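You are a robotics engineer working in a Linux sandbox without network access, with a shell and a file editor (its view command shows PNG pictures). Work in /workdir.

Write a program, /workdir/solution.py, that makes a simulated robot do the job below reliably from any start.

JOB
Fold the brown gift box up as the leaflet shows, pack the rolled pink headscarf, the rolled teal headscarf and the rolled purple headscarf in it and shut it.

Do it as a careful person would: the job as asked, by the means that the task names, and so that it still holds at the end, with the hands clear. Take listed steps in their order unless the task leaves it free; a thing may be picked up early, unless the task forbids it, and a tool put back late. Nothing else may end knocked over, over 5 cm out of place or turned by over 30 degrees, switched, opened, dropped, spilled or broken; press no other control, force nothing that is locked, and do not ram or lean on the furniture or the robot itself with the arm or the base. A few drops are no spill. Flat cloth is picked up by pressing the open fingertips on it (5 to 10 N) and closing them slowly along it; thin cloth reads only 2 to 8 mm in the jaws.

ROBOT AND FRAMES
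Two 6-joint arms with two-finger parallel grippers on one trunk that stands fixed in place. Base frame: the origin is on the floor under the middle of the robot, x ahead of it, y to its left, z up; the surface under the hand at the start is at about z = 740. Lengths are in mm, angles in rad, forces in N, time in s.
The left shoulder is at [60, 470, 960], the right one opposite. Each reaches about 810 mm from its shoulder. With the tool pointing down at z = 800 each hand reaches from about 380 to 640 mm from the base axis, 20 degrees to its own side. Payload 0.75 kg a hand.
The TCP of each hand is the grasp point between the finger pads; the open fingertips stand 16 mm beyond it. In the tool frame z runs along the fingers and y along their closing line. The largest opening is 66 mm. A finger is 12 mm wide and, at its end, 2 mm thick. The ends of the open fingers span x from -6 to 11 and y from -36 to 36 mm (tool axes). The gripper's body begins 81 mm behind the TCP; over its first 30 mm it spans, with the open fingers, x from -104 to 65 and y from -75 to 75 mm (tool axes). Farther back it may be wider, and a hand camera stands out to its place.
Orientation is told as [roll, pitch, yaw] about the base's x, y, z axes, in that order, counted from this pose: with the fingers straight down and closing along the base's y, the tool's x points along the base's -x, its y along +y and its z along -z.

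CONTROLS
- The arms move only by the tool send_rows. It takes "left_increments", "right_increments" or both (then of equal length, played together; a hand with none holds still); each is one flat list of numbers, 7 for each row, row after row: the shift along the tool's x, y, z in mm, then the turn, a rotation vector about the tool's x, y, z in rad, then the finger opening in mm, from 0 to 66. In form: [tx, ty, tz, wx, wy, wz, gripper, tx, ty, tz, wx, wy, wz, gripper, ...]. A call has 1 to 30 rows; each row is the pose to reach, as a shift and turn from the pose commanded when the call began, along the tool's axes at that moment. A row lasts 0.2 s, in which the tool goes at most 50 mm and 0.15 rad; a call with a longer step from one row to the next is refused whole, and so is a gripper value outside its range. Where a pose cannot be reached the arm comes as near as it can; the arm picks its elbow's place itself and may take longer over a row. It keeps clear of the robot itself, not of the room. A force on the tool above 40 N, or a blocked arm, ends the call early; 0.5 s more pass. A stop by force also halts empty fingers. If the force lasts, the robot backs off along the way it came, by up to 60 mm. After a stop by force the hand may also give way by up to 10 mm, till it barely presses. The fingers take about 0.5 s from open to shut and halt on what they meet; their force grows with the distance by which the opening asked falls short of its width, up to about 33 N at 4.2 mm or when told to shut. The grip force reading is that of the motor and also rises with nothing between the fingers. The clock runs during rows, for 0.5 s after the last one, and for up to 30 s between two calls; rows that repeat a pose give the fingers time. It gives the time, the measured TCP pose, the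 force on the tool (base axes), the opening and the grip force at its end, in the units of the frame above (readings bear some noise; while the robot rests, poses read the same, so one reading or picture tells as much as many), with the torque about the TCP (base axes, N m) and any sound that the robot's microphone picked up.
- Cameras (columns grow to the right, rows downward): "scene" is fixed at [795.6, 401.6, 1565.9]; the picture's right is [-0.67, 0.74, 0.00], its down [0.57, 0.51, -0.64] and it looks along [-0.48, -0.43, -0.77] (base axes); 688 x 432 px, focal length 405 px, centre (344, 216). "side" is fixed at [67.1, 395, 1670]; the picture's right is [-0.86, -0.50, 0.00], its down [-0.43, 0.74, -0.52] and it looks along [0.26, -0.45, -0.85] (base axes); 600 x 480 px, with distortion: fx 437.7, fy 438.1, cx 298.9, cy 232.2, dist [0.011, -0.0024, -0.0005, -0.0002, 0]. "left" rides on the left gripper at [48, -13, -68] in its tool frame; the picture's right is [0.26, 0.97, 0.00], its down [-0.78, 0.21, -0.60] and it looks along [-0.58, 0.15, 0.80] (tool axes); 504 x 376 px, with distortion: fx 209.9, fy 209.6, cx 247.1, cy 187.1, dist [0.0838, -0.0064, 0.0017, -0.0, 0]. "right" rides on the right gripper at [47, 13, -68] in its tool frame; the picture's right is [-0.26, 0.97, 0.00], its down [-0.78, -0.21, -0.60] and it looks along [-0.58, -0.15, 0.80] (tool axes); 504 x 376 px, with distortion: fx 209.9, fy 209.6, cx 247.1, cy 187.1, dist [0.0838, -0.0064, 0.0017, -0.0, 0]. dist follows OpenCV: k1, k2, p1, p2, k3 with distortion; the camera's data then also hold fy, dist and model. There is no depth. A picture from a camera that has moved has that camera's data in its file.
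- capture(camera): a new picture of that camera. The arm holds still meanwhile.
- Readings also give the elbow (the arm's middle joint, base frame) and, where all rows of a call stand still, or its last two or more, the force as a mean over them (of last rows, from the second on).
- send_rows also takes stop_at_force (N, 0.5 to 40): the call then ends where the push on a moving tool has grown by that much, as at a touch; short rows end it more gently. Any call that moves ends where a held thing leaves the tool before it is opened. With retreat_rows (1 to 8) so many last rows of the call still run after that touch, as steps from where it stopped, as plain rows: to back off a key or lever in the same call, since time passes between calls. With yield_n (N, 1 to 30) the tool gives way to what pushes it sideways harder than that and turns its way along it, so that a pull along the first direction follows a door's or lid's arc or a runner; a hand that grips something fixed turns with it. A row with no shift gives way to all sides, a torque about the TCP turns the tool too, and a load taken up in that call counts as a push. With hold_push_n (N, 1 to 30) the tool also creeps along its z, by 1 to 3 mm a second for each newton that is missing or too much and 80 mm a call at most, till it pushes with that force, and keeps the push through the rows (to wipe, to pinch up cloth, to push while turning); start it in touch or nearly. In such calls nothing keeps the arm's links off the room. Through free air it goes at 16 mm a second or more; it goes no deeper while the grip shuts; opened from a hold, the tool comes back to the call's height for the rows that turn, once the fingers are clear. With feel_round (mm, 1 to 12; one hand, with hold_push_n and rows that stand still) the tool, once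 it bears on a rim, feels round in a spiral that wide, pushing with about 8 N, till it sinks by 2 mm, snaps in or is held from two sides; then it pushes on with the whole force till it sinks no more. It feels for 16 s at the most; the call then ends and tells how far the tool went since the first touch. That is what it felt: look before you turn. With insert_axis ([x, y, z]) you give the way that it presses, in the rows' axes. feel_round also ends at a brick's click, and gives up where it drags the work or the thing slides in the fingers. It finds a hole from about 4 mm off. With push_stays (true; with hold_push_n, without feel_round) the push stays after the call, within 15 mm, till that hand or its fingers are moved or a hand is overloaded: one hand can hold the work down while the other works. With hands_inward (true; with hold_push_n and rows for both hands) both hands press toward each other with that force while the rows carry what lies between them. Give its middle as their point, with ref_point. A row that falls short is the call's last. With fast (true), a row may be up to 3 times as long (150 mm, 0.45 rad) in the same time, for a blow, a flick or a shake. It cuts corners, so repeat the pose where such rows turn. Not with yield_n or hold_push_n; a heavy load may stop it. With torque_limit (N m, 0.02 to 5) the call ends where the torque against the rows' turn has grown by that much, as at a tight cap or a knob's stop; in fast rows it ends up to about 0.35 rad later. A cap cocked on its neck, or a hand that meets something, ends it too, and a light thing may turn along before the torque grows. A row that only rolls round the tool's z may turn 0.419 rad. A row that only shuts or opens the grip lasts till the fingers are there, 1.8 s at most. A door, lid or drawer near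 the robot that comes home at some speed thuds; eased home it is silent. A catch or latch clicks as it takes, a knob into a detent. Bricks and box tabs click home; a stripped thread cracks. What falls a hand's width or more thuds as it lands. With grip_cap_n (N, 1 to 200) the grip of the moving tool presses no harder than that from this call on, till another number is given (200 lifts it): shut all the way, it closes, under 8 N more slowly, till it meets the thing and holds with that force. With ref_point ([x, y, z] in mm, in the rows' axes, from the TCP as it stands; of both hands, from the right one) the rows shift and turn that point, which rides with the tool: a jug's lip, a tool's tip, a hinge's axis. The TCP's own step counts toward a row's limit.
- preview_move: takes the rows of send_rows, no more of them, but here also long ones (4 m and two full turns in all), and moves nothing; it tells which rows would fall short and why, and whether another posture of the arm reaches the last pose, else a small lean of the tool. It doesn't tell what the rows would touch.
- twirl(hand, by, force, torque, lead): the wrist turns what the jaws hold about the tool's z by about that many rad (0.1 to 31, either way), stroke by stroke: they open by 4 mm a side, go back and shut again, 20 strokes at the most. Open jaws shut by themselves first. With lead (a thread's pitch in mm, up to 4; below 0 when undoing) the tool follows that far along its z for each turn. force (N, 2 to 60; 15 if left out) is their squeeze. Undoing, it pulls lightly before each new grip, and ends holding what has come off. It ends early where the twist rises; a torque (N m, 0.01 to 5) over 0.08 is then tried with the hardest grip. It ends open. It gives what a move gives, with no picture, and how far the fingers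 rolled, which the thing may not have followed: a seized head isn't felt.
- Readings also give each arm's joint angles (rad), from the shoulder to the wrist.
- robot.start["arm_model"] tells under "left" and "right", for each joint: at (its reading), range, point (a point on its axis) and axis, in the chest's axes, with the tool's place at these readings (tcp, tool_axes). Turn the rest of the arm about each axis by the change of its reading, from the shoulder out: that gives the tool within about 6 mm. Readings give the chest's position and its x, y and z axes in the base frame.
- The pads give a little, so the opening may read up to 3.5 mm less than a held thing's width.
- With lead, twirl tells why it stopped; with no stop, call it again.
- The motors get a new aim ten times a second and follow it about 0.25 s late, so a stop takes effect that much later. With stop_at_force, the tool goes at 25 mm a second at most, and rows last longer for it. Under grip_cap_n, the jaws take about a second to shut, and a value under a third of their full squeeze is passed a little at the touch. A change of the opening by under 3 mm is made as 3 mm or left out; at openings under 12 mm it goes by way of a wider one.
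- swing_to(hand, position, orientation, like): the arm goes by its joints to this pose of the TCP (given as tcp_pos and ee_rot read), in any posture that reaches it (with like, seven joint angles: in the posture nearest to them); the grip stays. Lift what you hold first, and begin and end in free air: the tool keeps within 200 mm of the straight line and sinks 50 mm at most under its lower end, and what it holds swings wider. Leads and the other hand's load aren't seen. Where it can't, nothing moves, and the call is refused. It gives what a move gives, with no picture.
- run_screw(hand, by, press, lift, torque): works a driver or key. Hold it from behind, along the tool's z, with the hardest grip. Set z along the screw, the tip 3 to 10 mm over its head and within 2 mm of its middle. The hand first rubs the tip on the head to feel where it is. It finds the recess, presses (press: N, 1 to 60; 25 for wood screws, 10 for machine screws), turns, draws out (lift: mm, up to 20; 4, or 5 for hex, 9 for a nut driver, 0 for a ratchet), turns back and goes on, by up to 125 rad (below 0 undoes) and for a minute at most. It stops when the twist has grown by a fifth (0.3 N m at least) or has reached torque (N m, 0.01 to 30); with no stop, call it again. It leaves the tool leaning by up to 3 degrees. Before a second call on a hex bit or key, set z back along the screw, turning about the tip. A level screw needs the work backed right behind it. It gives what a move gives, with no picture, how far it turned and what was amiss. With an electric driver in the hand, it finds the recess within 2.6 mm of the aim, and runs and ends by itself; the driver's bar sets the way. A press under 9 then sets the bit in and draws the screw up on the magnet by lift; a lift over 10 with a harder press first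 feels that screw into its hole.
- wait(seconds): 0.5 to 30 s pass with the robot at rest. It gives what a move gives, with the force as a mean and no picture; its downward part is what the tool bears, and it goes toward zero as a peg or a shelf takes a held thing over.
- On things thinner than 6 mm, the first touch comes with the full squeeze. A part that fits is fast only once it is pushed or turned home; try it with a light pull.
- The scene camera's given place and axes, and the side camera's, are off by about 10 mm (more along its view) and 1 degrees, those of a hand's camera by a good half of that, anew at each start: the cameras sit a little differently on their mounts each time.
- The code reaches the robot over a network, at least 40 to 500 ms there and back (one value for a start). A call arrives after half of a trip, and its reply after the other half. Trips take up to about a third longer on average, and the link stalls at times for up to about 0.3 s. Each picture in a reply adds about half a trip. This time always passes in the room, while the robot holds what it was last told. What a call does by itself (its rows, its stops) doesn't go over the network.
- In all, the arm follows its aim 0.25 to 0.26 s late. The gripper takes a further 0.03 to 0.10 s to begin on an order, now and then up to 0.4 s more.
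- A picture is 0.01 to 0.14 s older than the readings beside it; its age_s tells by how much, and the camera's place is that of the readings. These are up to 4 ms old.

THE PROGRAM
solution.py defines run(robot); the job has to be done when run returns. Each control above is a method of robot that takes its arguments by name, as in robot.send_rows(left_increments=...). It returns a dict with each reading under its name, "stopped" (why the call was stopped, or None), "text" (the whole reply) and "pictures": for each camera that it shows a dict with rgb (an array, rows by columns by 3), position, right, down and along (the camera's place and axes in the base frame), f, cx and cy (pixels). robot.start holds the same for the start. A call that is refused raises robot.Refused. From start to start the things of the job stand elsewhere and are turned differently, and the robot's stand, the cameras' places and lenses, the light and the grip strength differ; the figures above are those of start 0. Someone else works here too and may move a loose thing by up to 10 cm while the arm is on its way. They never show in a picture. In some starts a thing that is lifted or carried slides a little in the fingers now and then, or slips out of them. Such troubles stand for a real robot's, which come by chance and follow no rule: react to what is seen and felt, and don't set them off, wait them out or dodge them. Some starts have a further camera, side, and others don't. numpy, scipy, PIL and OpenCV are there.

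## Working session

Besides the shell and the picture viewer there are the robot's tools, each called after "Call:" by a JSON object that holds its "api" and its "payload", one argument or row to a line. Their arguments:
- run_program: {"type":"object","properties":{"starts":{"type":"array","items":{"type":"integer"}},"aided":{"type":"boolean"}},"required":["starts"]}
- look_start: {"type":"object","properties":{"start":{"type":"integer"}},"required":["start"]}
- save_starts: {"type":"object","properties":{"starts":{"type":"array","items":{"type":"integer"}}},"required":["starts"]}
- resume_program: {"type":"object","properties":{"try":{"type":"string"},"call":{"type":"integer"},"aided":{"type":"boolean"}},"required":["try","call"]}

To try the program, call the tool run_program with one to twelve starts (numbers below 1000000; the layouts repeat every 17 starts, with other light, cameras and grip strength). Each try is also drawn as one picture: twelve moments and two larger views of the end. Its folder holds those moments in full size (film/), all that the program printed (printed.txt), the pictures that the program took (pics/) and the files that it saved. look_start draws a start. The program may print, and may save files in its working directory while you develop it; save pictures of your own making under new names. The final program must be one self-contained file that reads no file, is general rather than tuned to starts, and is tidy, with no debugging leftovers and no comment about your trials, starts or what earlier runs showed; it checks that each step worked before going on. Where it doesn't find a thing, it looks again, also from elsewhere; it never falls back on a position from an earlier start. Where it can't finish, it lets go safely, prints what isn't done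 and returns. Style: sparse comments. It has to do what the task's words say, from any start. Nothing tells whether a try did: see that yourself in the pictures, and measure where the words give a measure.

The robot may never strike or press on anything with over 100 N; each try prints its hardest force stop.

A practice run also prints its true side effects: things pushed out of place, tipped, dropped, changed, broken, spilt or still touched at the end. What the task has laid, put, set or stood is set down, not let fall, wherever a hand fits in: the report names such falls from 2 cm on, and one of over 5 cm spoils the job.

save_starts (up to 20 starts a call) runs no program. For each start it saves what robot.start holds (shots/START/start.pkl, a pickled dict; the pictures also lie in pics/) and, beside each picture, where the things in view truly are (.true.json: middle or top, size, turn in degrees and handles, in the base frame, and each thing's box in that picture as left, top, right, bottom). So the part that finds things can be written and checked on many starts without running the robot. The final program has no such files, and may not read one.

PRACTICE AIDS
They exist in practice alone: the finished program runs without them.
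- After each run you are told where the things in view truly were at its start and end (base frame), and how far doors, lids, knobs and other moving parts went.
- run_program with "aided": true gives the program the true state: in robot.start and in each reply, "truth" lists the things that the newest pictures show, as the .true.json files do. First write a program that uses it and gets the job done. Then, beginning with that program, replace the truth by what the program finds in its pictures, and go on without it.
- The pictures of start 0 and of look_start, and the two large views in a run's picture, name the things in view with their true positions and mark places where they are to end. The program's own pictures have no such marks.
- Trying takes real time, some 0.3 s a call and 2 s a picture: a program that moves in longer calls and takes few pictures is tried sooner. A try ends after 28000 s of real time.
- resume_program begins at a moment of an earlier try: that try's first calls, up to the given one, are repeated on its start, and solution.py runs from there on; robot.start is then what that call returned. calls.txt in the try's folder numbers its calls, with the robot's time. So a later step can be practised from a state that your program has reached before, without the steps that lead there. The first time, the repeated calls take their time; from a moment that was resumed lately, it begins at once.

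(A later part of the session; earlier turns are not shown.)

Call:
{"api": "run_program", "payload": {
  "starts": [71,72,75,78,81,99]
}}

```text
start 71: the program ran to its end; ended at 2025 s after 1058 calls; force stops 0; side effects: none; picture: runs/072_start71/film.png
truly, at the start (base frame, mm): brown gift box middle [420.0, -2.0, 741.0], turned -22.0 degrees; rolled pink headscarf middle [492.0, 396.0, 752.0], turned -177.0 degrees; brown gift box inside top [421.0, 0.0, 743.0], turned -22.0 degrees; rolled teal headscarf middle [320.0, -251.0, 752.0], turned -74.0 degrees; rolled purple headscarf middle [427.0, -357.0, 752.0], turned -20.0 degrees; brown gift box inner wall middle [363.0, -140.0, 741.0], turned to -0.0 degrees (shut 90.0, open 0.0); brown gift box wall top middle [374.0, -115.0, 741.0], turned to -0.0 degrees (shut 90.0, open 0.0); brown gift box front wall middle [384.0, -90.0, 741.0], turned to -0.0 degrees (shut 90.0, open 0.0); brown gift box left front ear middle [272.0, -46.0, 741.0], turned to -0.0 degrees (shut 90.0, open 0.0); brown gift box left side middle [309.0, 44.0, 741.0], turned to 0.0 degrees (shut 90.0, open 0.0); brown gift box right front ear middle [495.0, -138.0, 741.0], turned to -0.0 degrees (shut 90.0, open 0.0); brown gift box left back ear middle [345.0, 132.0, 741.0], turned to 0.0 degrees (shut 90.0, open 0.0); brown gift box right side middle [532.0, -47.0, 741.0], turned to 0.0 degrees (shut 90.0, open 0.0); brown gift box back wall middle [457.0, 87.0, 741.0], turned to -0.0 degrees (shut 90.0, open 0.0); brown gift box left lid wing middle [391.0, 215.0, 741.0], turned to 0.0 degrees (shut 90.0, open 0.0); brown gift box lid middle [491.0, 171.0, 741.0], turned to -0.0 degrees (shut 90.0,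 open 0.0)
truly, at the end (base frame, mm): brown gift box middle [387.0, -60.0, 741.0], turned 0.0 degrees; rolled pink headscarf middle [337.0, -57.0, 755.0], turned -1.0 degrees; brown gift box inside top [387.0, -59.0, 743.0], turned 0.0 degrees; rolled teal headscarf middle [442.0, -58.0, 755.0], turned 179.0 degrees; rolled purple headscarf middle [389.0, -52.0, 755.0], turned -1.0 degrees; brown gift box wall top middle [386.0, -129.0, 790.0], turned to 80.1 degrees (shut 90.0, open 0.0); brown gift box left front ear middle [319.0, -128.0, 766.0], turned to 89.6 degrees (shut 90.0, open 0.0); brown gift box front wall middle [386.0, -132.0, 766.0], turned to 89.5 degrees (shut 90.0, open 0.0); brown gift box inner wall middle [386.0, -125.0, 767.0], turned to 98.9 degrees (shut 90.0, open 0.0); brown gift box lid flap middle [386.0, -121.0, 765.0], turned to 85.1 degrees (shut 90.0, open 0.0); brown gift box right front ear middle [454.0, -129.0, 766.0], turned to 89.6 degrees (shut 90.0, open 0.0); brown gift box left side middle [290.0, -60.0, 766.0], turned to 89.6 degrees (shut 90.0, open 0.0); brown gift box left lid wing middle [295.0, -55.0, 769.0], turned to 90.3 degrees (shut 90.0, open 0.0); brown gift box lid middle [387.0, -53.0, 787.0], turned to 94.6 degrees (shut 90.0, open 0.0); brown gift box right lid wing middle [479.0, -56.0, 769.0], turned to 89.1 degrees (shut 90.0, open 0.0); brown gift box right side middle [484.0, -61.0, 766.0], turned to 89.6 degrees (shut 90.0, open 0.0)
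truly, parts that move: brown gift box inner wall turns from 90 (shut) to 0 (open) degrees: -0 at the start, -1.1 to 111.3 on the way, 98.9 at the end; brown gift box wall top turns from 90 (shut) to 0 (open) degrees: -0 at the start, -0.1 to 99.5 on the way, 80.1 at the end; brown gift box front wall turns from 90 (shut) to 0 (open) degrees: -0 at the start, -0 to 91.6 on the way, 89.5 at the end; brown gift box left front ear turns from 90 (shut) to 0 (open) degrees: -0 at the start, -28.1 to 155.4 on the way, 89.6 at the end; brown gift box left side turns from 90 (shut) to 0 (open) degrees: 0 at the start, 0 to 147.1 on the way, 89.6 at the end; brown gift box right front ear turns from 90 (shut) to 0 (open) degrees: -0 at the start, -16.4 to 156.8 on the way, 89.6 at the end; brown gift box left back ear turns from 90 (shut) to 0 (open) degrees: 0 at the start, -28.1 to 153.7 on the way, 89.4 at the end; brown gift box right side turns from 90 (shut) to 0 (open) degrees: 0 at the start, 0 to 142.5 on the way, 89.6 at the end
raising the back wall: the pink headscarf has moved
The box is folded, packed and shut.

start 72: the program ran to its end; ended at 1995 s after 1087 calls; force stops 0; side effects: none; picture: runs/072_start72/film.png
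truly, at the start (base frame, mm): brown gift box middle [401.0, -42.0, 741.0], turned 0.0 degrees; rolled pink headscarf middle [529.0, 325.0, 752.0], turned 117.0 degrees; brown gift box inside top [401.0, -40.0, 743.0], turned 0.0 degrees; rolled teal headscarf middle [333.0, -296.0, 752.0], turned -114.0 degrees; rolled purple headscarf middle [509.0, -291.0, 752.0], turned -111.0 degrees; brown gift box left back ear middle [280.0, 53.0, 741.0], turned to 0.0 degrees (shut 90.0, open 0.0); brown gift box left lid wing middle [290.0, 147.0, 741.0], turned to 0.0 degrees (shut 90.0, open 0.0); brown gift box back wall middle [401.0, 54.0, 741.0], turned to -0.0 degrees (shut 90.0, open 0.0); brown gift box lid middle [400.0, 145.0, 741.0], turned to -0.0 degrees (shut 90.0, open 0.0); brown gift box inner wall middle [401.0, -192.0, 741.0], turned to -0.0 degrees (shut 90.0, open 0.0); brown gift box wall top middle [401.0, -165.0, 741.0], turned to -0.0 degrees (shut 90.0, open 0.0); brown gift box front wall middle [401.0, -137.0, 741.0], turned to -0.0 degrees (shut 90.0, open 0.0); brown gift box left side middle [280.0, -42.0, 741.0], turned to 0.0 degrees (shut 90.0, open 0.0); brown gift box left front ear middle [281.0, -139.0, 741.0], turned to -0.0 degrees (shut 90.0, open 0.0); brown gift box lid flap middle [400.0, 231.0, 741.0], turned to 0.0 degrees (shut 90.0, open 0.0); brown gift box right lid wing middle [511.0, 148.0, 741.0], turned to 0.0 degrees (shut 90.0, open 0.0)
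truly, at the end (base frame, mm): brown gift box middle [385.0, -66.0, 741.0], turned -1.0 degrees; brown gift box inside top [386.0, -64.0, 743.0], turned -1.0 degrees; rolled teal headscarf middle [440.0, -64.0, 755.0], turned -1.0 degrees; rolled purple headscarf middle [387.0, -59.0, 755.0], turned -2.0 degrees; brown gift box wall top middle [384.0, -135.0, 790.0], turned to 80.0 degrees (shut 90.0, open 0.0); brown gift box left front ear middle [317.0, -133.0, 766.0], turned to 89.6 degrees (shut 90.0, open 0.0); brown gift box front wall middle [384.0, -138.0, 766.0], turned to 89.5 degrees (shut 90.0, open 0.0); brown gift box inner wall middle [384.0, -131.0, 767.0], turned to 99.0 degrees (shut 90.0, open 0.0); brown gift box lid flap middle [384.0, -126.0, 769.0], turned to 86.7 degrees (shut 90.0, open 0.0); brown gift box right front ear middle [452.0, -136.0, 766.0], turned to 89.6 degrees (shut 90.0, open 0.0); brown gift box left side middle [289.0, -64.0, 766.0], turned to 89.3 degrees (shut 90.0, open 0.0); brown gift box left lid wing middle [294.0, -60.0, 771.0], turned to 90.6 degrees (shut 90.0, open 0.0); brown gift box lid middle [386.0, -59.0, 789.0], turned to 93.0 degrees (shut 90.0, open 0.0); brown gift box right side middle [482.0, -68.0, 766.0], turned to 89.3 degrees (shut 90.0, open 0.0); brown gift box left back ear middle [317.0, 4.0, 766.0], turned to 89.4 degrees (shut 90.0, open 0.0); brown gift box back wall middle [387.0, 7.0, 766.0], turned to 87.4 degrees (shut 90.0, open 0.0)
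truly, parts that move: brown gift box left back ear turns from 90 (shut) to 0 (open) degrees: 0 at the start, -24.1 to 155.7 on the way, 89.4 at the end; brown gift box left lid wing turns from 90 (shut) to 0 (open) degrees: 0 at the start, 0 to 172 on the way, 90.6 at the end; brown gift box back wall turns from 90 (shut) to 0 (open) degrees: -0 at the start, -0.1 to 90.6 on the way, 87.4 at the end; brown gift box lid turns from 90 (shut) to 0 (open) degrees: -0 at the start, -3.1 to 93 on the way, 93 at the end; brown gift box inner wall turns from 90 (shut) to 0 (open) degrees: -0 at the start, -1.1 to 111.6 on the way, 99 at the end; brown gift box wall top turns from 90 (shut) to 0 (open) degrees: -0 at the start, -0.1 to 98.1 on the way, 80 at the end; brown gift box front wall turns from 90 (shut) to 0 (open) degrees: -0 at the start, -0.1 to 91.7 on the way, 89.5 at the end; brown gift box left side turns from 90 (shut) to 0 (open) degrees: 0 at the start, 0 to 145.7 on the way, 89.3 at the end
The box is folded, packed and shut.

start 75: the program ran to its end; ended at 2415 s after 1094 calls; force stops 0; side effects: none; picture: runs/072_start75/film.png
truly, at the start (base frame, mm): brown gift box middle [351.0, 27.0, 741.0], turned -31.0 degrees; rolled pink headscarf middle [354.0, 343.0, 752.0], turned -96.0 degrees; brown gift box inside top [352.0, 28.0, 743.0], turned -31.0 degrees; rolled teal headscarf middle [464.0, -186.0, 752.0], turned 139.0 degrees; rolled purple headscarf middle [253.0, -278.0, 752.0], turned 71.0 degrees; brown gift box left back ear middle [297.0, 171.0, 741.0], turned to 0.0 degrees (shut 90.0, open 0.0); brown gift box back wall middle [401.0, 109.0, 741.0], turned to -0.0 degrees (shut 90.0, open 0.0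); brown gift box left side middle [248.0, 89.0, 741.0], turned to 0.0 degrees (shut 90.0, open 0.0); brown gift box inner wall middle [274.0, -102.0, 741.0], turned to -0.0 degrees (shut 90.0, open 0.0); brown gift box wall top middle [288.0, -79.0, 741.0], turned to -0.0 degrees (shut 90.0, open 0.0); brown gift box right front ear middle [404.0, -119.0, 741.0], turned to -0.0 degrees (shut 90.0, open 0.0); brown gift box front wall middle [302.0, -55.0, 741.0], turned to -0.0 degrees (shut 90.0, open 0.0); brown gift box left lid wing middle [355.0, 246.0, 741.0], turned to 0.0 degrees (shut 90.0, open 0.0); brown gift box lid middle [447.0, 186.0, 741.0], turned to -0.0 degrees (shut 90.0, open 0.0); brown gift box left front ear middle [198.0, 6.0, 741.0], turned to -0.0 degrees (shut 90.0, open 0.0); brown gift box right back ear middle [504.0, 46.0, 741.0], turned to 0.0 degrees (shut 90.0, open 0.0)
truly, at the end (base frame, mm): brown gift box middle [400.0, -65.0, 741.0], turned -1.0 degrees; rolled pink headscarf middle [347.0, -64.0, 755.0], turned -2.0 degrees; brown gift box inside top [400.0, -63.0, 743.0], turned -1.0 degrees; rolled teal headscarf middle [457.0, -62.0, 755.0], turned -178.0 degrees; rolled purple headscarf middle [401.0, -63.0, 755.0], turned 178.0 degrees; brown gift box wall top middle [399.0, -133.0, 790.0], turned to 80.3 degrees (shut 90.0, open 0.0); brown gift box front wall middle [399.0, -137.0, 766.0], turned to 89.5 degrees (shut 90.0, open 0.0); brown gift box inner wall middle [399.0, -130.0, 767.0], turned to 98.7 degrees (shut 90.0, open 0.0); brown gift box lid flap middle [399.0, -125.0, 768.0], turned to 86.3 degrees (shut 90.0, open 0.0); brown gift box left side middle [303.0, -63.0, 766.0], turned to 89.3 degrees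 (shut 90.0, open 0.0); brown gift box left lid wing middle [309.0, -59.0, 770.0], turned to 91.5 degrees (shut 90.0, open 0.0); brown gift box lid middle [400.0, -58.0, 789.0], turned to 93.4 degrees (shut 90.0, open 0.0); brown gift box right lid wing middle [492.0, -62.0, 770.0], turned to 89.3 degrees (shut 90.0, open 0.0); brown gift box right side middle [497.0, -67.0, 766.0], turned to 89.3 degrees (shut 90.0, open 0.0); brown gift box left back ear middle [332.0, 5.0, 766.0], turned to 89.4 degrees (shut 90.0, open 0.0); brown gift box back wall middle [402.0, 8.0, 766.0], turned to 87.4 degrees (shut 90.0, open 0.0)
truly, parts that move: brown gift box left back ear turns from 90 (shut) to 0 (open) degrees: 0 at the start, -31.2 to 151.8 on the way, 89.4 at the end; brown gift box back wall turns from 90 (shut) to 0 (open) degrees: -0 at the start, -0.1 to 90.6 on the way, 87.4 at the end; brown gift box left side turns from 90 (shut) to 0 (open) degrees: 0 at the start, 0 to 147.8 on the way, 89.3 at the end; brown gift box inner wall turns from 90 (shut) to 0 (open) degrees: -0 at the start, -1 to 109.3 on the way, 98.7 at the end; brown gift box wall top turns from 90 (shut) to 0 (open) degrees: -0 at the start, -0.1 to 98.9 on the way, 80.3 at the end; brown gift box right front ear turns from 90 (shut) to 0 (open) degrees: -0 at the start, -25 to 156.2 on the way, 89.6 at the end; brown gift box front wall turns from 90 (shut) to 0 (open) degrees: -0 at the start, -0.1 to 92.2 on the way, 89.5 at the end; brown gift box left lid wing turns from 90 (shut) to 0 (open) degrees: 0 at the start, 0 to 172 on the way, 91.5 at the end
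The box is folded, packed and shut.

start 78: the program ran to its end; ended at 2150 s after 1050 calls; force stops 0; side effects: none; picture: runs/072_start78/film.png
truly, at the start (base frame, mm): brown gift box middle [331.0, 49.0, 741.0], turned 14.0 degrees; rolled pink headscarf middle [363.0, 502.0, 752.0], turned 67.0 degrees; brown gift box inside top [330.0, 51.0, 743.0], turned 14.0 degrees; rolled teal headscarf middle [625.0, -135.0, 752.0], turned 173.0 degrees; rolled purple headscarf middle [479.0, -248.0, 752.0], turned 9.0 degrees; brown gift box left front ear middle [238.0, -75.0, 741.0], turned to -0.0 degrees (shut 90.0, open 0.0); brown gift box front wall middle [354.0, -44.0, 741.0], turned to -0.0 degrees (shut 90.0, open 0.0); brown gift box wall top middle [361.0, -70.0, 741.0], turned to -0.0 degrees (shut 90.0, open 0.0); brown gift box inner wall middle [368.0, -96.0, 741.0], turned to -0.0 degrees (shut 90.0, open 0.0); brown gift box left side middle [214.0, 19.0, 741.0], turned to 0.0 degrees (shut 90.0, open 0.0); brown gift box right lid wing middle [390.0, 260.0, 741.0], turned to 0.0 degrees (shut 90.0, open 0.0); brown gift box left back ear middle [190.0, 111.0, 741.0], turned to 0.0 degrees (shut 90.0, open 0.0); brown gift box right front ear middle [472.0, -15.0, 741.0], turned to -0.0 degrees (shut 90.0, open 0.0); brown gift box back wall middle [307.0, 142.0, 741.0], turned to -0.0 degrees (shut 90.0, open 0.0); brown gift box right back ear middle [424.0, 171.0, 741.0], turned to 0.0 degrees (shut 90.0, open 0.0); brown gift box right side middle [448.0, 79.0, 741.0], turned to 0.0 degrees (shut 90.0, open 0.0)
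truly, at the end (base frame, mm): brown gift box middle [386.0, -72.0, 741.0], turned -4.0 degrees; rolled pink headscarf middle [340.0, -60.0, 755.0], turned 176.0 degrees; brown gift box inside top [386.0, -70.0, 743.0], turned -4.0 degrees; rolled teal headscarf middle [625.0, -135.0, 752.0], turned 173.0 degrees; rolled purple headscarf middle [386.0, -400.0, 752.0], turned 90.0 degrees; brown gift box lid flap middle [402.0, 136.0, 879.0], turned to 47.5 degrees (shut 90.0, open 0.0); brown gift box wall top middle [381.0, -140.0, 790.0], turned to 80.3 degrees (shut 90.0, open 0.0); brown gift box left front ear middle [313.0, -135.0, 766.0], turned to 89.9 degrees (shut 90.0, open 0.0); brown gift box front wall middle [381.0, -143.0, 766.0], turned to 89.5 degrees (shut 90.0, open 0.0); brown gift box left lid wing middle [306.0, 84.0, 830.0], turned to 90.3 degrees (shut 90.0, open 0.0); brown gift box inner wall middle [381.0, -136.0, 767.0], turned to 98.7 degrees (shut 90.0, open 0.0); brown gift box right front ear middle [448.0, -145.0, 766.0], turned to 89.9 degrees (shut 90.0, open 0.0); brown gift box lid middle [398.0, 88.0, 814.0], turned to 8.3 degrees (shut 90.0, open 0.0); brown gift box left side middle [289.0, -64.0, 766.0], turned to 88.6 degrees (shut 90.0, open 0.0); brown gift box right lid wing middle [489.0, 70.0, 830.0], turned to 89.4 degrees (shut 90.0, open 0.0); brown gift box right side middle [483.0, -79.0, 766.0], turned to 88.6 degrees (shut 90.0, open 0.0)
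truly, parts that move: brown gift box left front ear turns from 90 (shut) to 0 (open) degrees: -0 at the start, -24.9 to 157.3 on the way, 89.9 at the end; brown gift box front wall turns from 90 (shut) to 0 (open) degrees: -0 at the start, -0 to 91.5 on the way, 89.5 at the end; brown gift box wall top turns from 90 (shut) to 0 (open) degrees: -0 at the start, -0.1 to 98.9 on the way, 80.3 at the end; brown gift box inner wall turns from 90 (shut) to 0 (open) degrees: -0 at the start, -0.9 to 111 on the way, 98.7 at the end; brown gift box left side turns from 90 (shut) to 0 (open) degrees: 0 at the start, 0 to 145.5 on the way, 88.6 at the end; brown gift box right lid wing turns from 90 (shut) to 0 (open) degrees: 0 at the start, 0 to 172 on the way, 89.4 at the end; brown gift box left back ear turns from 90 (shut) to 0 (open) degrees: 0 at the start, -24.9 to 152.4 on the way, 83.4 at the end; brown gift box right front ear turns from 90 (shut) to 0 (open) degrees: -0 at the start, -19.6 to 156.2 on the way, 89.9 at the end
raising the far side: the side+ stayed flat
creasing the flap: the flap stayed flat
packing the teal headscarf: no grasp for the teal headscarf
packing the teal headscarf: no grasp for the teal headscarf
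packing the teal headscarf: no grasp for the teal headscarf
packing the teal headscarf: no grasp for the teal headscarf
packing the teal headscarf: no grasp for the teal headscarf
packing the teal headscarf: no grasp for the teal headscarf
packing the teal headscarf: no grasp for the teal headscarf
packing the teal headscarf: no grasp for the teal headscarf
packing the teal headscarf: no grasp for the teal headscarf
packing the teal headscarf: no grasp for the teal headscarf
packing the teal headscarf: no grasp for the teal headscarf
packing the teal headscarf: no grasp for the teal headscarf
Stopped, as packing the teal headscarf failed. Not done: packing the teal headscarf, packing the purple headscarf, shutting the lid.

start 81: the program ran to its end; ended at 2176 s after 1072 calls; force stops 0; side effects: none; picture: runs/072_start81/film.png
truly, at the start (base frame, mm): brown gift box middle [267.0, -99.0, 741.0], turned -49.0 degrees; rolled pink headscarf middle [332.0, 211.0, 752.0], turned -49.0 degrees; brown gift box inside top [268.0, -98.0, 743.0], turned -49.0 degrees; rolled teal headscarf middle [485.0, -411.0, 752.0], turned 170.0 degrees; rolled purple headscarf middle [355.0, -387.0, 752.0], turned -119.0 degrees; brown gift box back wall middle [339.0, -37.0, 741.0], turned to -0.0 degrees (shut 90.0, open 0.0); brown gift box left back ear middle [260.0, 54.0, 741.0], turned to 0.0 degrees (shut 90.0, open 0.0); brown gift box left side middle [188.0, -7.0, 741.0], turned to 0.0 degrees (shut 90.0, open 0.0); brown gift box lid middle [408.0, 22.0, 741.0], turned to 0.0 degrees (shut 90.0, open 0.0); brown gift box left lid wing middle [339.0, 108.0, 741.0], turned to 0.0 degrees (shut 90.0, open 0.0); brown gift box front wall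 middle [194.0, -161.0, 741.0], turned to -0.0 degrees (shut 90.0, open 0.0); brown gift box right back ear middle [417.0, -129.0, 741.0], turned to 0.0 degrees (shut 90.0, open 0.0); brown gift box right side middle [345.0, -191.0, 741.0], turned to 0.0 degrees (shut 90.0, open 0.0); brown gift box wall top middle [173.0, -179.0, 741.0], turned to -0.0 degrees (shut 90.0, open 0.0); brown gift box right lid wing middle [482.0, -60.0, 741.0], turned to 0.0 degrees (shut 90.0, open 0.0); brown gift box right front ear middle [271.0, -254.0, 741.0], turned to -0.0 degrees (shut 90.0, open 0.0)
truly, at the end (base frame, mm): brown gift box middle [394.0, -62.0, 741.0], turned 1.0 degrees; rolled pink headscarf middle [340.0, -63.0, 755.0], turned -178.0 degrees; brown gift box inside top [394.0, -60.0, 743.0], turned 1.0 degrees; rolled teal headscarf middle [445.0, -59.0, 755.0], turned 1.0 degrees; rolled purple headscarf middle [393.0, -54.0, 755.0], turned 1.0 degrees; brown gift box wall top middle [395.0, -131.0, 790.0], turned to 80.9 degrees (shut 90.0, open 0.0); brown gift box front wall middle [396.0, -134.0, 766.0], turned to 89.5 degrees (shut 90.0, open 0.0); brown gift box inner wall middle [395.0, -127.0, 767.0], turned to 98.4 degrees (shut 90.0, open 0.0); brown gift box lid flap middle [395.0, -122.0, 763.0], turned to 84.1 degrees (shut 90.0, open 0.0); brown gift box right front ear middle [463.0, -129.0, 766.0], turned to 89.6 degrees (shut 90.0, open 0.0); brown gift box left side middle [297.0, -65.0, 766.0], turned to 89.8 degrees (shut 90.0, open 0.0); brown gift box left lid wing middle [302.0, -59.0, 768.0], turned to 90.2 degrees (shut 90.0, open 0.0); brown gift box lid middle [394.0, -55.0, 786.0], turned to 95.3 degrees (shut 90.0, open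 0.0); brown gift box right side middle [490.0, -60.0, 766.0], turned to 89.8 degrees (shut 90.0, open 0.0); brown gift box right lid wing middle [486.0, -55.0, 768.0], turned to 90.0 degrees (shut 90.0, open 0.0); brown gift box left back ear middle [322.0, 5.0, 766.0], turned to 89.4 degrees (shut 90.0, open 0.0)
truly, parts that move: brown gift box back wall turns from 90 (shut) to 0 (open) degrees: -0 at the start, -0.1 to 90.5 on the way, 87.5 at the end; brown gift box left back ear turns from 90 (shut) to 0 (open) degrees: 0 at the start, -33.4 to 157.9 on the way, 89.4 at the end; brown gift box left side turns from 90 (shut) to 0 (open) degrees: 0 at the start, 0 to 148.6 on the way, 89.8 at the end; brown gift box lid turns from 90 (shut) to 0 (open) degrees: 0 at the start, -3.1 to 95.3 on the way, 95.3 at the end; brown gift box left lid wing turns from 90 (shut) to 0 (open) degrees: 0 at the start, 0 to 172 on the way, 90.2 at the end; brown gift box front wall turns from 90 (shut) to 0 (open) degrees: -0 at the start, -0 to 92.4 on the way, 89.5 at the end; brown gift box right back ear turns from 90 (shut) to 0 (open) degrees: 0 at the start, -37.4 to 152.9 on the way, 89.4 at the end; brown gift box right side turns from 90 (shut) to 0 (open) degrees: 0 at the start, 0 to 149.7 on the way, 89.8 at the end
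creasing the wall top: the top stayed flat
packing the teal headscarf: the headscarf is not in the fingers
The box is folded, packed and shut.

start 99: the program ran to its end; ended at 2518 s after 1189 calls; force stops 0; side effects: none; picture: runs/072_start99/film.png
truly, at the start (base frame, mm): brown gift box middle [248.0, -14.0, 741.0], turned -10.0 degrees; rolled pink headscarf middle [344.0, 351.0, 752.0], turned 117.0 degrees; brown gift box inside top [249.0, -12.0, 743.0], turned -10.0 degrees; rolled teal headscarf middle [341.0, -264.0, 752.0], turned 95.0 degrees; rolled purple headscarf middle [259.0, -446.0, 752.0], turned 130.0 degrees; brown gift box right back ear middle [384.0, 58.0, 741.0], turned to 0.0 degrees (shut 90.0, open 0.0); brown gift box back wall middle [265.0, 80.0, 741.0], turned to -0.0 degrees (shut 90.0, open 0.0); brown gift box right lid wing middle [390.0, 153.0, 741.0], turned to 0.0 degrees (shut 90.0, open 0.0); brown gift box lid middle [281.0, 169.0, 741.0], turned to -0.0 degrees (shut 90.0, open 0.0); brown gift box right side middle [367.0, -35.0, 741.0], turned to 0.0 degrees (shut 90.0, open 0.0); brown gift box lid flap middle [296.0, 254.0, 741.0], turned to 0.0 degrees (shut 90.0, open 0.0); brown gift box left back ear middle [147.0, 101.0, 741.0], turned to 0.0 degrees (shut 90.0, open 0.0); brown gift box left lid wing middle [173.0, 192.0, 741.0], turned to 0.0 degrees (shut 90.0, open 0.0); brown gift box right front ear middle [350.0, -131.0, 741.0], turned to -0.0 degrees (shut 90.0, open 0.0); brown gift box front wall middle [232.0, -108.0, 741.0], turned to -0.0 degrees (shut 90.0, open 0.0); brown gift box left side middle [130.0, 7.0, 741.0], turned to 0.0 degrees (shut 90.0, open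 0.0)
truly, at the end (base frame, mm): brown gift box middle [357.0, -84.0, 741.0], turned -5.0 degrees; rolled pink headscarf middle [302.0, -81.0, 755.0], turned -5.0 degrees; brown gift box inside top [358.0, -82.0, 743.0], turned -5.0 degrees; rolled teal headscarf middle [412.0, -82.0, 755.0], turned -5.0 degrees; rolled purple headscarf middle [356.0, -81.0, 755.0], turned 175.0 degrees; brown gift box wall top middle [351.0, -152.0, 790.0], turned to 82.8 degrees (shut 90.0, open 0.0); brown gift box front wall middle [351.0, -155.0, 766.0], turned to 89.4 degrees (shut 90.0, open 0.0); brown gift box inner wall middle [352.0, -148.0, 767.0], turned to 96.3 degrees (shut 90.0, open 0.0); brown gift box lid flap middle [352.0, -144.0, 764.0], turned to 84.7 degrees (shut 90.0, open 0.0); brown gift box right front ear middle [419.0, -158.0, 766.0], turned to 89.6 degrees (shut 90.0, open 0.0); brown gift box lid middle [358.0, -77.0, 787.0], turned to 94.9 degrees (shut 90.0, open 0.0); brown gift box left side middle [261.0, -75.0, 766.0], turned to 89.7 degrees (shut 90.0, open 0.0); brown gift box left lid wing middle [266.0, -71.0, 768.0], turned to 90.4 degrees (shut 90.0, open 0.0); brown gift box right side middle [454.0, -92.0, 766.0], turned to 89.7 degrees (shut 90.0, open 0.0); brown gift box right lid wing middle [450.0, -87.0, 768.0], turned to 89.0 degrees (shut 90.0, open 0.0); brown gift box left back ear middle [294.0, -10.0, 766.0], turned to 89.4 degrees (shut 90.0, open 0.0)
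truly, parts that move: brown gift box right back ear turns from 90 (shut) to 0 (open) degrees: 0 at the start, -23.2 to 153.2 on the way, 89.4 at the end; brown gift box back wall turns from 90 (shut) to 0 (open) degrees: -0 at the start, -0.1 to 90.7 on the way, 87.5 at the end; brown gift box right lid wing turns from 90 (shut) to 0 (open) degrees: 0 at the start, 0 to 171.9 on the way, 89 at the end; brown gift box lid turns from 90 (shut) to 0 (open) degrees: -0 at the start, -1.8 to 95.3 on the way, 94.9 at the end; brown gift box right side turns from 90 (shut) to 0 (open) degrees: 0 at the start, 0 to 144.7 on the way, 89.7 at the end; brown gift box lid flap turns from 90 (shut) to 0 (open) degrees: 0 at the start, 0 to 111.2 on the way, 84.7 at the end; brown gift box left back ear turns from 90 (shut) to 0 (open) degrees: 0 at the start, -52.8 to 155.2 on the way, 89.4 at the end; brown gift box left lid wing turns from 90 (shut) to 0 (open) degrees: 0 at the start, 0 to 172 on the way, 90.4 at the end
shutting the lid: the lid doesn't come over
The box is folded, packed and shut.
```

```bash
cd /workdir; cmp solution.py backup/final_072.py; ls runs/072_start78 runs/072_start78/film; cat runs/072_start78/printed.txt | head; sed -n 1,200p src/10_kin.py
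```

```text
runs/072_start78:
calls.txt
film
film.png
pics
printed.txt
solution.py

runs/072_start78/film:
00_0s.png
01_45s.png
02_109s.png
03_186s.png
04_295s.png
05_463s.png
06_730s.png
07_906s.png
08_1119s.png
09_1387s.png
10_1807s.png
11_2150s.png
raising the far side: the side+ stayed flat
creasing the flap: the flap stayed flat
packing the teal headscarf: no grasp for the teal headscarf
packing the teal headscarf: no grasp for the teal headscarf
packing the teal headscarf: no grasp for the teal headscarf
packing the teal headscarf: no grasp for the teal headscarf
packing the teal headscarf: no grasp for the teal headscarf
packing the teal headscarf: no grasp for the teal headscarf
packing the teal headscarf: no grasp for the teal headscarf
packing the teal headscarf: no grasp for the teal headscarf
"""Folds a mailer box from its flat blank, packs three rolled scarves in it and shuts it."""
import re
from dataclasses import dataclass
from functools import partial
from itertools import product
from typing import Callable

import cv2
import numpy as np
from scipy.ndimage import binary_closing, map_coordinates
from scipy.optimize import least_squares
from scipy.spatial import cKDTree
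from scipy.spatial.transform import Rotation

TABLE = 740.0
UP = np.array([0.0, 0.0, 1.0])
rad = np.radians


class Failed(Exception):
    pass


# ---------------------------------------------------------------- geometry

def vec(*v):
    return np.array(v, float)


def unit(v):
    return v / (np.sqrt((v * v).sum(-1, keepdims=True)) + 1e-12)


def cross(a, b):
    return vec(a[1] * b[2] - a[2] * b[1], a[2] * b[0] - a[0] * b[2], a[0] * b[1] - a[1] * b[0])


def turn(v):
    return cv2.Rodrigues(np.asarray(v, float))[0]


def turn_of(R):
    return Rotation.from_matrix(R).as_rotvec()


def rot_y(a):
    c, s = np.cos(a), np.sin(a)
    return np.array([[c, 0, s], [0, 1, 0], [-s, 0, c]])


def rot_z(a):
    c, s = np.cos(a), np.sin(a)
    return np.array([[c, -s, 0], [s, c, 0], [0, 0, 1]])


def aim(z, x):
    """Tool axes with the fingers along z and the camera side towards x."""
    z = unit(vec(*z))
    x = unit(vec(*x) - z * np.dot(x, z))
    return np.array([x, cross(z, x), z]).T


def wrap(a, period=2 * np.pi):
    return (a + period / 2) % period - period / 2


# ---------------------------------------------------------------- arms

UPPER, FORE, REACH, TOOL, CRANK = 305.94, 300.0, 604.3, 199.7, 0.1974
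Q_LOW = vec(-2.9, -1.7, 0.33, -2.9, 0.25, -2.95)
Q_HIGH = vec(2.9, 1.17, 3.0, 2.9, 2.12, 2.95)
STIFF = vec(70, 190, 190, 60, 110, 20)
BAND = vec(7, 12, 7, 4, 4, 7) / 1000
SAG = vec(0, 10, 3, 0, 4, 0) / 1000
MOST_GIVE = 64.0
TIP_X, TIP_Z = 2.6, 16.0


class Hand:
    """One arm. Its joints read off by `offset`, and trail their aim by `sag` and friction."""

    def __init__(self, name, reading):
        self.name = name
        self.side = 1 if name == "left" else -1
        self.shoulder = vec(60, 470 * self.side, 960)
        self.offset, self.shift, self.lean = np.zeros(6), np.zeros(3), np.eye(3)
        self.eye = vec(47.65, -12.75 * self.side, -68.4)
        self.eye_axes = np.array([[0.2558 * self.side, 0.9667, 0], [-0.7757, 0.2053 * self.side, -0.5967],
                                  [-0.5769, 0.1526 * self.side, 0.8024]]).T
        self.mount = None
        self.sag, self.way, self.load = SAG.copy(), np.zeros(6), np.zeros(6)
        self.read(reading)
        self.aimed = self.q.copy()
        self.goal = self.q.copy()
        self.grip, self.holding, self.laden = float(np.clip(self.width, 0, 66)), None, False

    def read(self, r):
        mirror = vec(-1, 1, 1, -1, 1, -1) if self.side > 0 else 1
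        self.q = np.array(r[self.name + "_joint angles"])[[0, 1, 3, 4, 5, 6]] * mirror
        self.width = r[self.name + "_width"]
        self.squeeze = r[self.name + "_grip_force"]
        self.force = np.array(r[self.name + "_force"], float)

    def chain(self, q):
        base = rot_z(q[0])
        fore = base @ rot_y(q[1] + q[2])
        R = fore @ rot_z(q[3]) @ rot_y(q[4]) @ rot_z(q[5])
        elbow = UPPER * (base @ rot_y(q[1] + CRANK))[:, 2]
        return elbow, elbow + FORE * fore[:, 2], R

    def nominal(self, q):
        _, wrist, R = self.chain(q)
        return self.shoulder + wrist + TOOL * R[:, 2], R

    def pose(self, q=None):
        _, wrist, R = self.chain((self.q if q is None else q) + self.offset)
        return self.shoulder + self.shift + self.lean @ (wrist + TOOL * R[:, 2]), self.lean @ R

    def solve(self, p, R, slack=0.0):
        """The joint readings for a true pose, or None if it is out of reach by more than slack."""
        w = self.lean.T @ (p - TOOL * R[:, 2] - self.shoulder - self.shift)
        if not 100 < np.linalg.norm(w) < REACH + slack:
            return None
        d = min(np.linalg.norm(w), REACH)
        swing, dip = np.arctan2(w[1], w[0]), np.arctan2(np.hypot(w[0], w[1]), w[2])
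        upper = dip - np.arccos((UPPER ** 2 + d * d - FORE ** 2) / (2 * UPPER * d))
        fore = dip + np.arccos((FORE ** 2 + d * d - UPPER ** 2) / (2 * FORE * d))
        M = (self.lean @ rot_z(swing) @ rot_y(fore)).T @ R
        q = vec(swing, upper - CRANK, fore - upper + CRANK, np.arctan2(M[1, 2], M[0, 2]),
                np.arccos(np.clip(M[2, 2], -1, 1)), np.arctan2(M[2, 1], -M[2, 0])) - self.offset
        legal = np.clip(q, Q_LOW, Q_HIGH)
        return legal if np.abs(legal - q).max() <= slack / 250 else None

    def jacobian(self, q, point=(TIP_X, 0, TIP_Z)):
        at = lambda p, R: p + R @ point
        here = at(*self.nominal(q))
        return np.stack([(at(*self.nominal(q + e)) - here) * 1e4 for e in np.eye(6) * 1e-4], 1)

    def give(self, q, force):
        """How far beyond a posture the joints have to be aimed for the tips to push with a force."""
        J = self.jacobian(q)
        give = J.T @ force / 1000 / STIFF
        return give * MOST_GIVE / max(np.linalg.norm(J @ give), MOST_GIVE)

    def stride(self, path, length):
        """The longest step on a joint path, as a share of what a row may go."""
        poses = [self.nominal(q) for q in path]
        return max(max(np.linalg.norm(b - a) / length, np.linalg.norm(turn_of(A.T @ B)) / 0.135)
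                   for (a, A), (b, B) in zip(poses, poses[1:]))

    def learn(self, change):
        self.sag = np.clip(self.sag + change, SAG - 0.02, SAG + 0.02)

    def tip(self):
        p, R = self.pose()
        return p + R @ (TIP_X, 0, TIP_Z)

    def drift(self):
        """How far the box has dragged a hand that holds it down."""
        return np.zeros(3) if self.holding is None else (self.tip() - self.anchor) * (1, 1, 0)

    def eye_pose(self, q=None):
        p, R = self.pose(q)
        return p + R @ self.eye, R @ self.eye_axes
```

View /workdir/runs/072_start78/film.png

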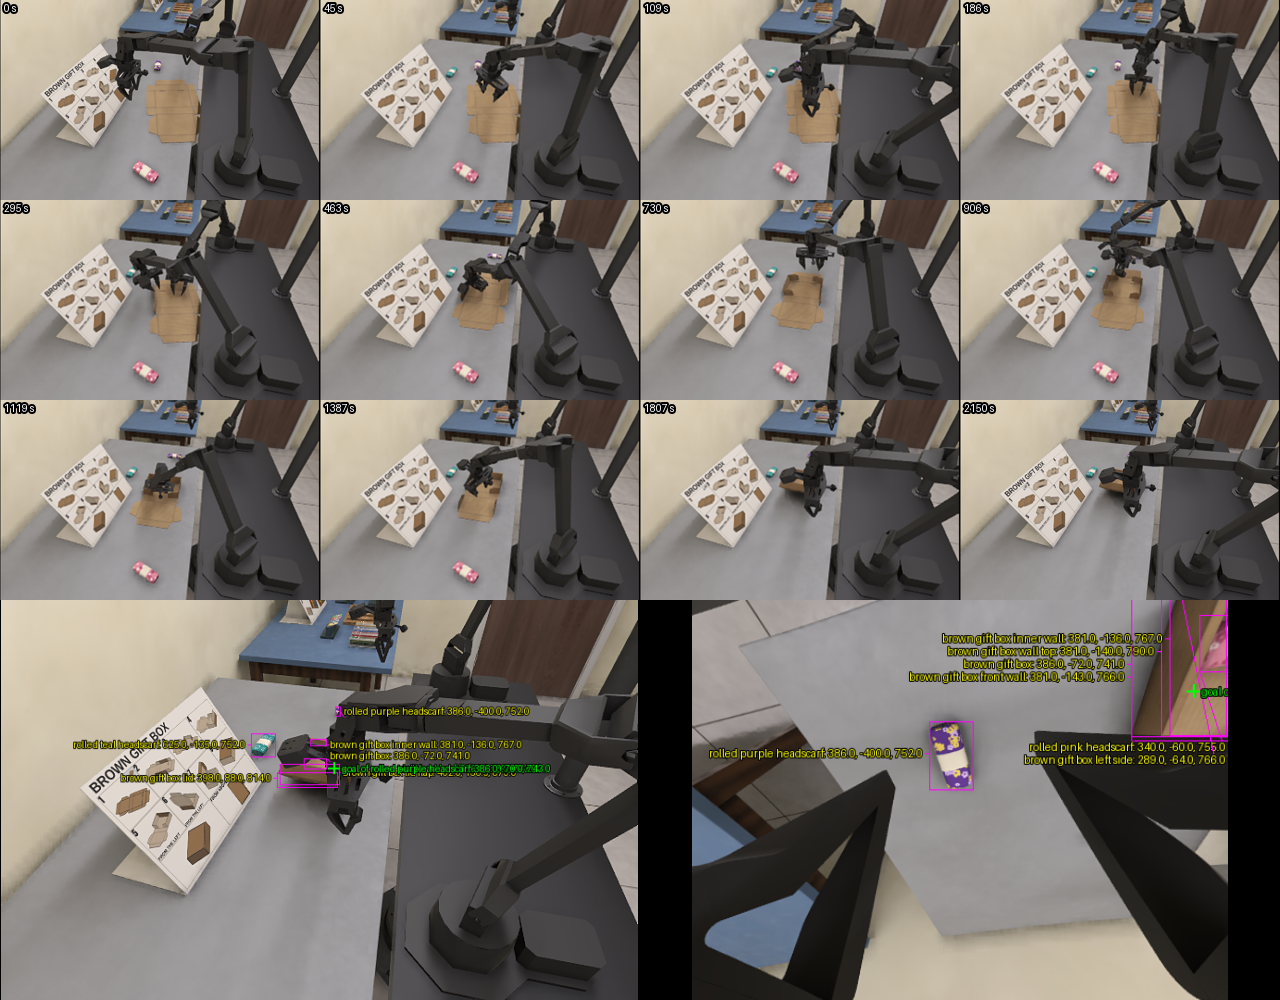

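```bash
cd /workdir; sed -n 200,330p src/10_kin.py; cat src/45_room.py; cat dev/data.py
```

```text
# ---------------------------------------------------------------- clearance

def outside(d):
    """Signed distance from a block, given how far a point is beyond its three pairs of faces."""
    return np.sqrt((np.maximum(d, 0) ** 2).sum(0)) + np.minimum(d.max(0), 0)


def solid_gap(points, low, high):
    """Signed distance from each point to the nearest of some upright blocks."""
    points = points.T[:, None]
    return outside(np.maximum(low.T[..., None] - points, points - high.T[..., None])).min(0)


def skin(low, high, step=22):
    """Points on a block's edges."""
    axes = [np.linspace(a, b, int((b - a) / step) + 2) for a, b in zip(low, high)]
    grid = np.stack(np.meshgrid(*axes), -1).reshape(-1, 3)
    return grid[((grid == low) | (grid == high)).sum(1) >= 2]


BODY = np.array([[(-26, -77, -104), (26, 77, -79)], [(-106, -33, -137), (30, 33, -81)],
                 [(25, -28, -100), (66, 28, -58)], [(-42, -42, -240), (42, 42, -135)]], float)
CARGO = np.array([[(-52, -22, -20), (57, 22, 22)]], float)
BODY_SKIN = np.vstack([skin(*block) for block in BODY])
PLATE = np.array([[(-300, -600, 780), (170, 600, 840)], [(-20, 390, 840), (140, 550, 1000)],
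                  [(-20, -550, 840), (140, -390, 1000)]], float)


FINGER_EDGES = np.vstack([finger_corners(0, s, d)[4:] for s in (-1, 1) for d in range(0, 70, 2)])
FINGER_SKIN = np.vstack([finger_corners(0, s, d)[4:] for s in (-1, 1) for d in (0, 15, 30, 48, 65)])


def opened(points, width):
    return points + np.sign(points) * (0, width / 2, 0)


def finger_gap(points, width):
    """Signed distance from points in the tool frame to the tapering fingers."""
    x, y, d = points[:, 0], np.abs(points[:, 1]) - width / 2, TIP_Z - points[:, 2]
    along = np.clip(d, 0, 97)
    wide = np.minimum(along, 70)
    return outside(np.array([0.95 * np.maximum(-2.3 - 0.32 * wide - x, x - 7.6 - 0.237 * wide), np.maximum(-d, d - 97),
                             np.maximum(0.22 + 0.082 * along - y, 0.95 * (y - np.minimum(2.3 + 0.348 * along, 75 - width / 2)))]))


class Shape:
    """One arm in one posture."""

    def __init__(self, hand, q, width):
        self.p, self.R = hand.pose(q)
        self.width, self.blocks = width, np.vstack([BODY, CARGO]) if hand.laden else BODY
        elbow, wrist, _ = hand.chain(q)
        self.forearm = hand.shoulder + wrist + np.arange(7)[:, None] / 6 * (elbow - wrist)
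        self.body = self.p + BODY_SKIN @ self.R.T
        self.fingers = self.p + opened(FINGER_SKIN, width) @ self.R.T

    def gap(self, points):
        points = (points - self.p) @ self.R
        points = points[(np.abs(points - (-20, 0, -110)) < (135, 125, 175)).all(1)]
        if not len(points):
            return 48.0
        return min(solid_gap(points, self.blocks[:, 0], self.blocks[:, 1]).min(), finger_gap(points, self.width).min())

    def gap_to_arm(self, other):
        between = np.linalg.norm(self.forearm[:, None] - other.forearm, axis=2).min() - 90
        for a, b in ((self, other), (other, self)):
            arm = solid_gap((b.forearm - a.p) @ a.R, BODY[:, 0], BODY[:, 1]).min() - 45
            between = min(between, arm, a.gap(np.vstack([b.body, b.fingers])))
        return between


class Leaflet:
    """The leaning card on its stand: the middle of its foot, and the way it leans back."""
    WIDTH, DEPTH, HEIGHT, LEAN = 420.0, 193.0, 265.0, rad(35)

    def __init__(self, x, y, yaw):
        self.foot, self.R = vec(x, y, TABLE), rot_z(yaw)

    def gap(self, points):
        x, y, z = ((points - self.foot) @ self.R).T
        return outside(np.array([np.maximum(z * np.sin(self.LEAN) - x * np.cos(self.LEAN), x - self.DEPTH - 20),
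                                 np.abs(y) - self.WIDTH / 2, z - self.HEIGHT]))


def room_gap(shape, leaflet, shy=0):
    """How far an arm is from the table, the robot's own stand and the leaflet."""
    points = np.vstack([shape.body, shape.fingers])
    gaps = [shape.body[:, 2].min() - TABLE - 10, solid_gap(shape.forearm[:4], PLATE[:, 0], PLATE[:, 1]).min() - 40]
    if points[:, 0].min() < 230:
        gaps.append(solid_gap(points, PLATE[:, 0], PLATE[:, 1]).min() - shy)
    if leaflet:
        gaps += [leaflet.gap(points).min(), leaflet.gap(shape.forearm).min() - 45]
    return min(gaps)


def ease(q):
    """How far a posture is from the ends of the arm's range, about in millimetres."""
    return min(100 * (q - Q_LOW).min(), 100 * (Q_HIGH - q).min())


def touch_pose(point, R, finger=0, width=0.0):
    """The tool pose that puts a fingertip's lowest corner (finger 0: the point between both) on a point."""
    x = TIP_X - 4.95 * np.clip(R[2, 0] * 10, -1, 1)
    return point - R @ vec(x, finger * (width / 2 + 0.22), TIP_Z), R


def between(a, b, step):
    """Poses from a to b on the straight line, without a."""
    (p0, R0), (p1, R1) = a, b
    r = turn_of(R0.T @ R1)
    n = int(np.ceil(max(np.linalg.norm(p1 - p0) / step, np.linalg.norm(r) * 300 / step, 1)))
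    return [(p0 + (p1 - p0) * t, R0 @ turn(r * t)) for t in np.arange(1, n + 1) / n]


def joint_line(a, b, step=0.09):
    n = int(np.ceil(max(np.abs((b - a) * (1.3, 1.3, 1.3, 0.8, 0.8, 0.7)).max() / step, 1)))
    return [a + (b - a) * t for t in np.arange(1, n + 1) / n]


def raised(pose, by):
    return pose[0] + by * UP, pose[1]


def backed(pose, box, name, width=0.0):
    """Backs the fingers off a panel's outer face until they just touch it; also tells how far."""
    (p, R), (F, t) = pose, box.frames()[name]
    points = (p + opened(FINGER_EDGES, width) @ R.T - t) @ F
    corners = np.array(PANELS[name][3])
    over = np.all((points[:, :2] > corners.min(0)) & (points[:, :2] < corners.max(0)), axis=1)
    depth = points[over, 2].max(initial=0)
    return (p - depth * F[:, 2], R), depth
import os; os.environ['OMP_NUM_THREADS']='1'; os.environ['OPENBLAS_NUM_THREADS']='1'
import sys, pickle, json, glob, time, numpy as np
sys.path.insert(0,'/workdir'); from solution import *
np.set_printoptions(precision=1, suppress=True, linewidth=170)
from builtins import print
def shot(s):
    d = pickle.load(open(f'/workdir/shots/{s}/start.pkl','rb')); T = {}
    for f in glob.glob(f'/workdir/shots/{s}/pics/*.true.json'):
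        for t in json.load(open(f))['things']: T[t['name']] = t
    hands = {n: Hand(n, d) for n in ('left','right')}
    views = {k: View(v, hands.get(k)) for k, v in d['pictures'].items()}
    return d, T, views
def starts(): return sorted(int(s) for s in os.listdir('/workdir/shots'))
START=pickle.load(open('/workdir/shots/0/start.pkl','rb'))
def load_views(ds):
    out=[]
    for d in ds:
        v=View(dict(rgb=d['rgb'],f=d['focal'][0],fy=d['focal'][1],cx=d['centre'][0],cy=d['centre'][1],dist=d['dist'],position=d['p'],right=d['R'][:,0],down=d['R'][:,1],along=d['R'][:,2]),None,d['grey'])
        v.hand=d['hand']
        if 'hidden' in d: v.hidden=np.unpackbits(d['hidden'])[:v.light.size].reshape(v.light.shape)
        elif v.hand:
            h=Hand(v.hand,START); m=np.zeros_like(v.hidden)
            for s in (-1,1): cv2.fillConvexPoly(m,cv2.convexHull(v.project(finger_corners(d['width'],s,72),h.eye,h.eye_axes).astype(np.int32)),1)
            v.hidden|=cv2.dilate(m,np.ones((9,9),np.uint8))
        v.q=d['q']; v.width=d['width']; out.append(v)
    return out
def poly(im,v,P,col=(255,0,0),closed=True):
    P=np.array(P,float); Q=np.vstack([np.linspace(a,b,12) for a,b in zip(P,np.roll(P,-1,0) if closed else P[1:])])
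    ok=(Q-v.p)@v.R[:,2]>20; uv=v.project(Q)*im.shape[1]/v.rgb.shape[1]+(im.shape[1]/v.rgb.shape[1]-1)/2
    for a,b,o in zip(uv,uv[1:],ok[1:]&ok[:-1]):
        if o and abs(a).max()<3000 and abs(b).max()<3000: cv2.line(im,tuple((a*16).astype(int)),tuple((b*16).astype(int)),col,1,cv2.LINE_AA,4)
def draw_leaf(im,v,l,col=(255,0,0)):
    up=vec(np.sin(l.LEAN),0,np.cos(l.LEAN)); poly(im,v,np.array([(0,-210,0),(0,210,0),up*323+(0,210,0),up*323+(0,-210,0)])@l.R.T+l.foot,col)
def sheet(ims,cols,scale=1.,name='/tmp/m.png'):
    h=int(376*scale); w=int(504*scale); M=np.zeros((h*((len(ims)+cols-1)//cols),w*cols,3),np.uint8)
    for i,im in enumerate(ims): M[i//cols*h:i//cols*h+h,i%cols*w:i%cols*w+w]=cv2.resize(im,(w,h),interpolation=cv2.INTER_AREA)
    cv2.imwrite(name,M[...,::-1])
```

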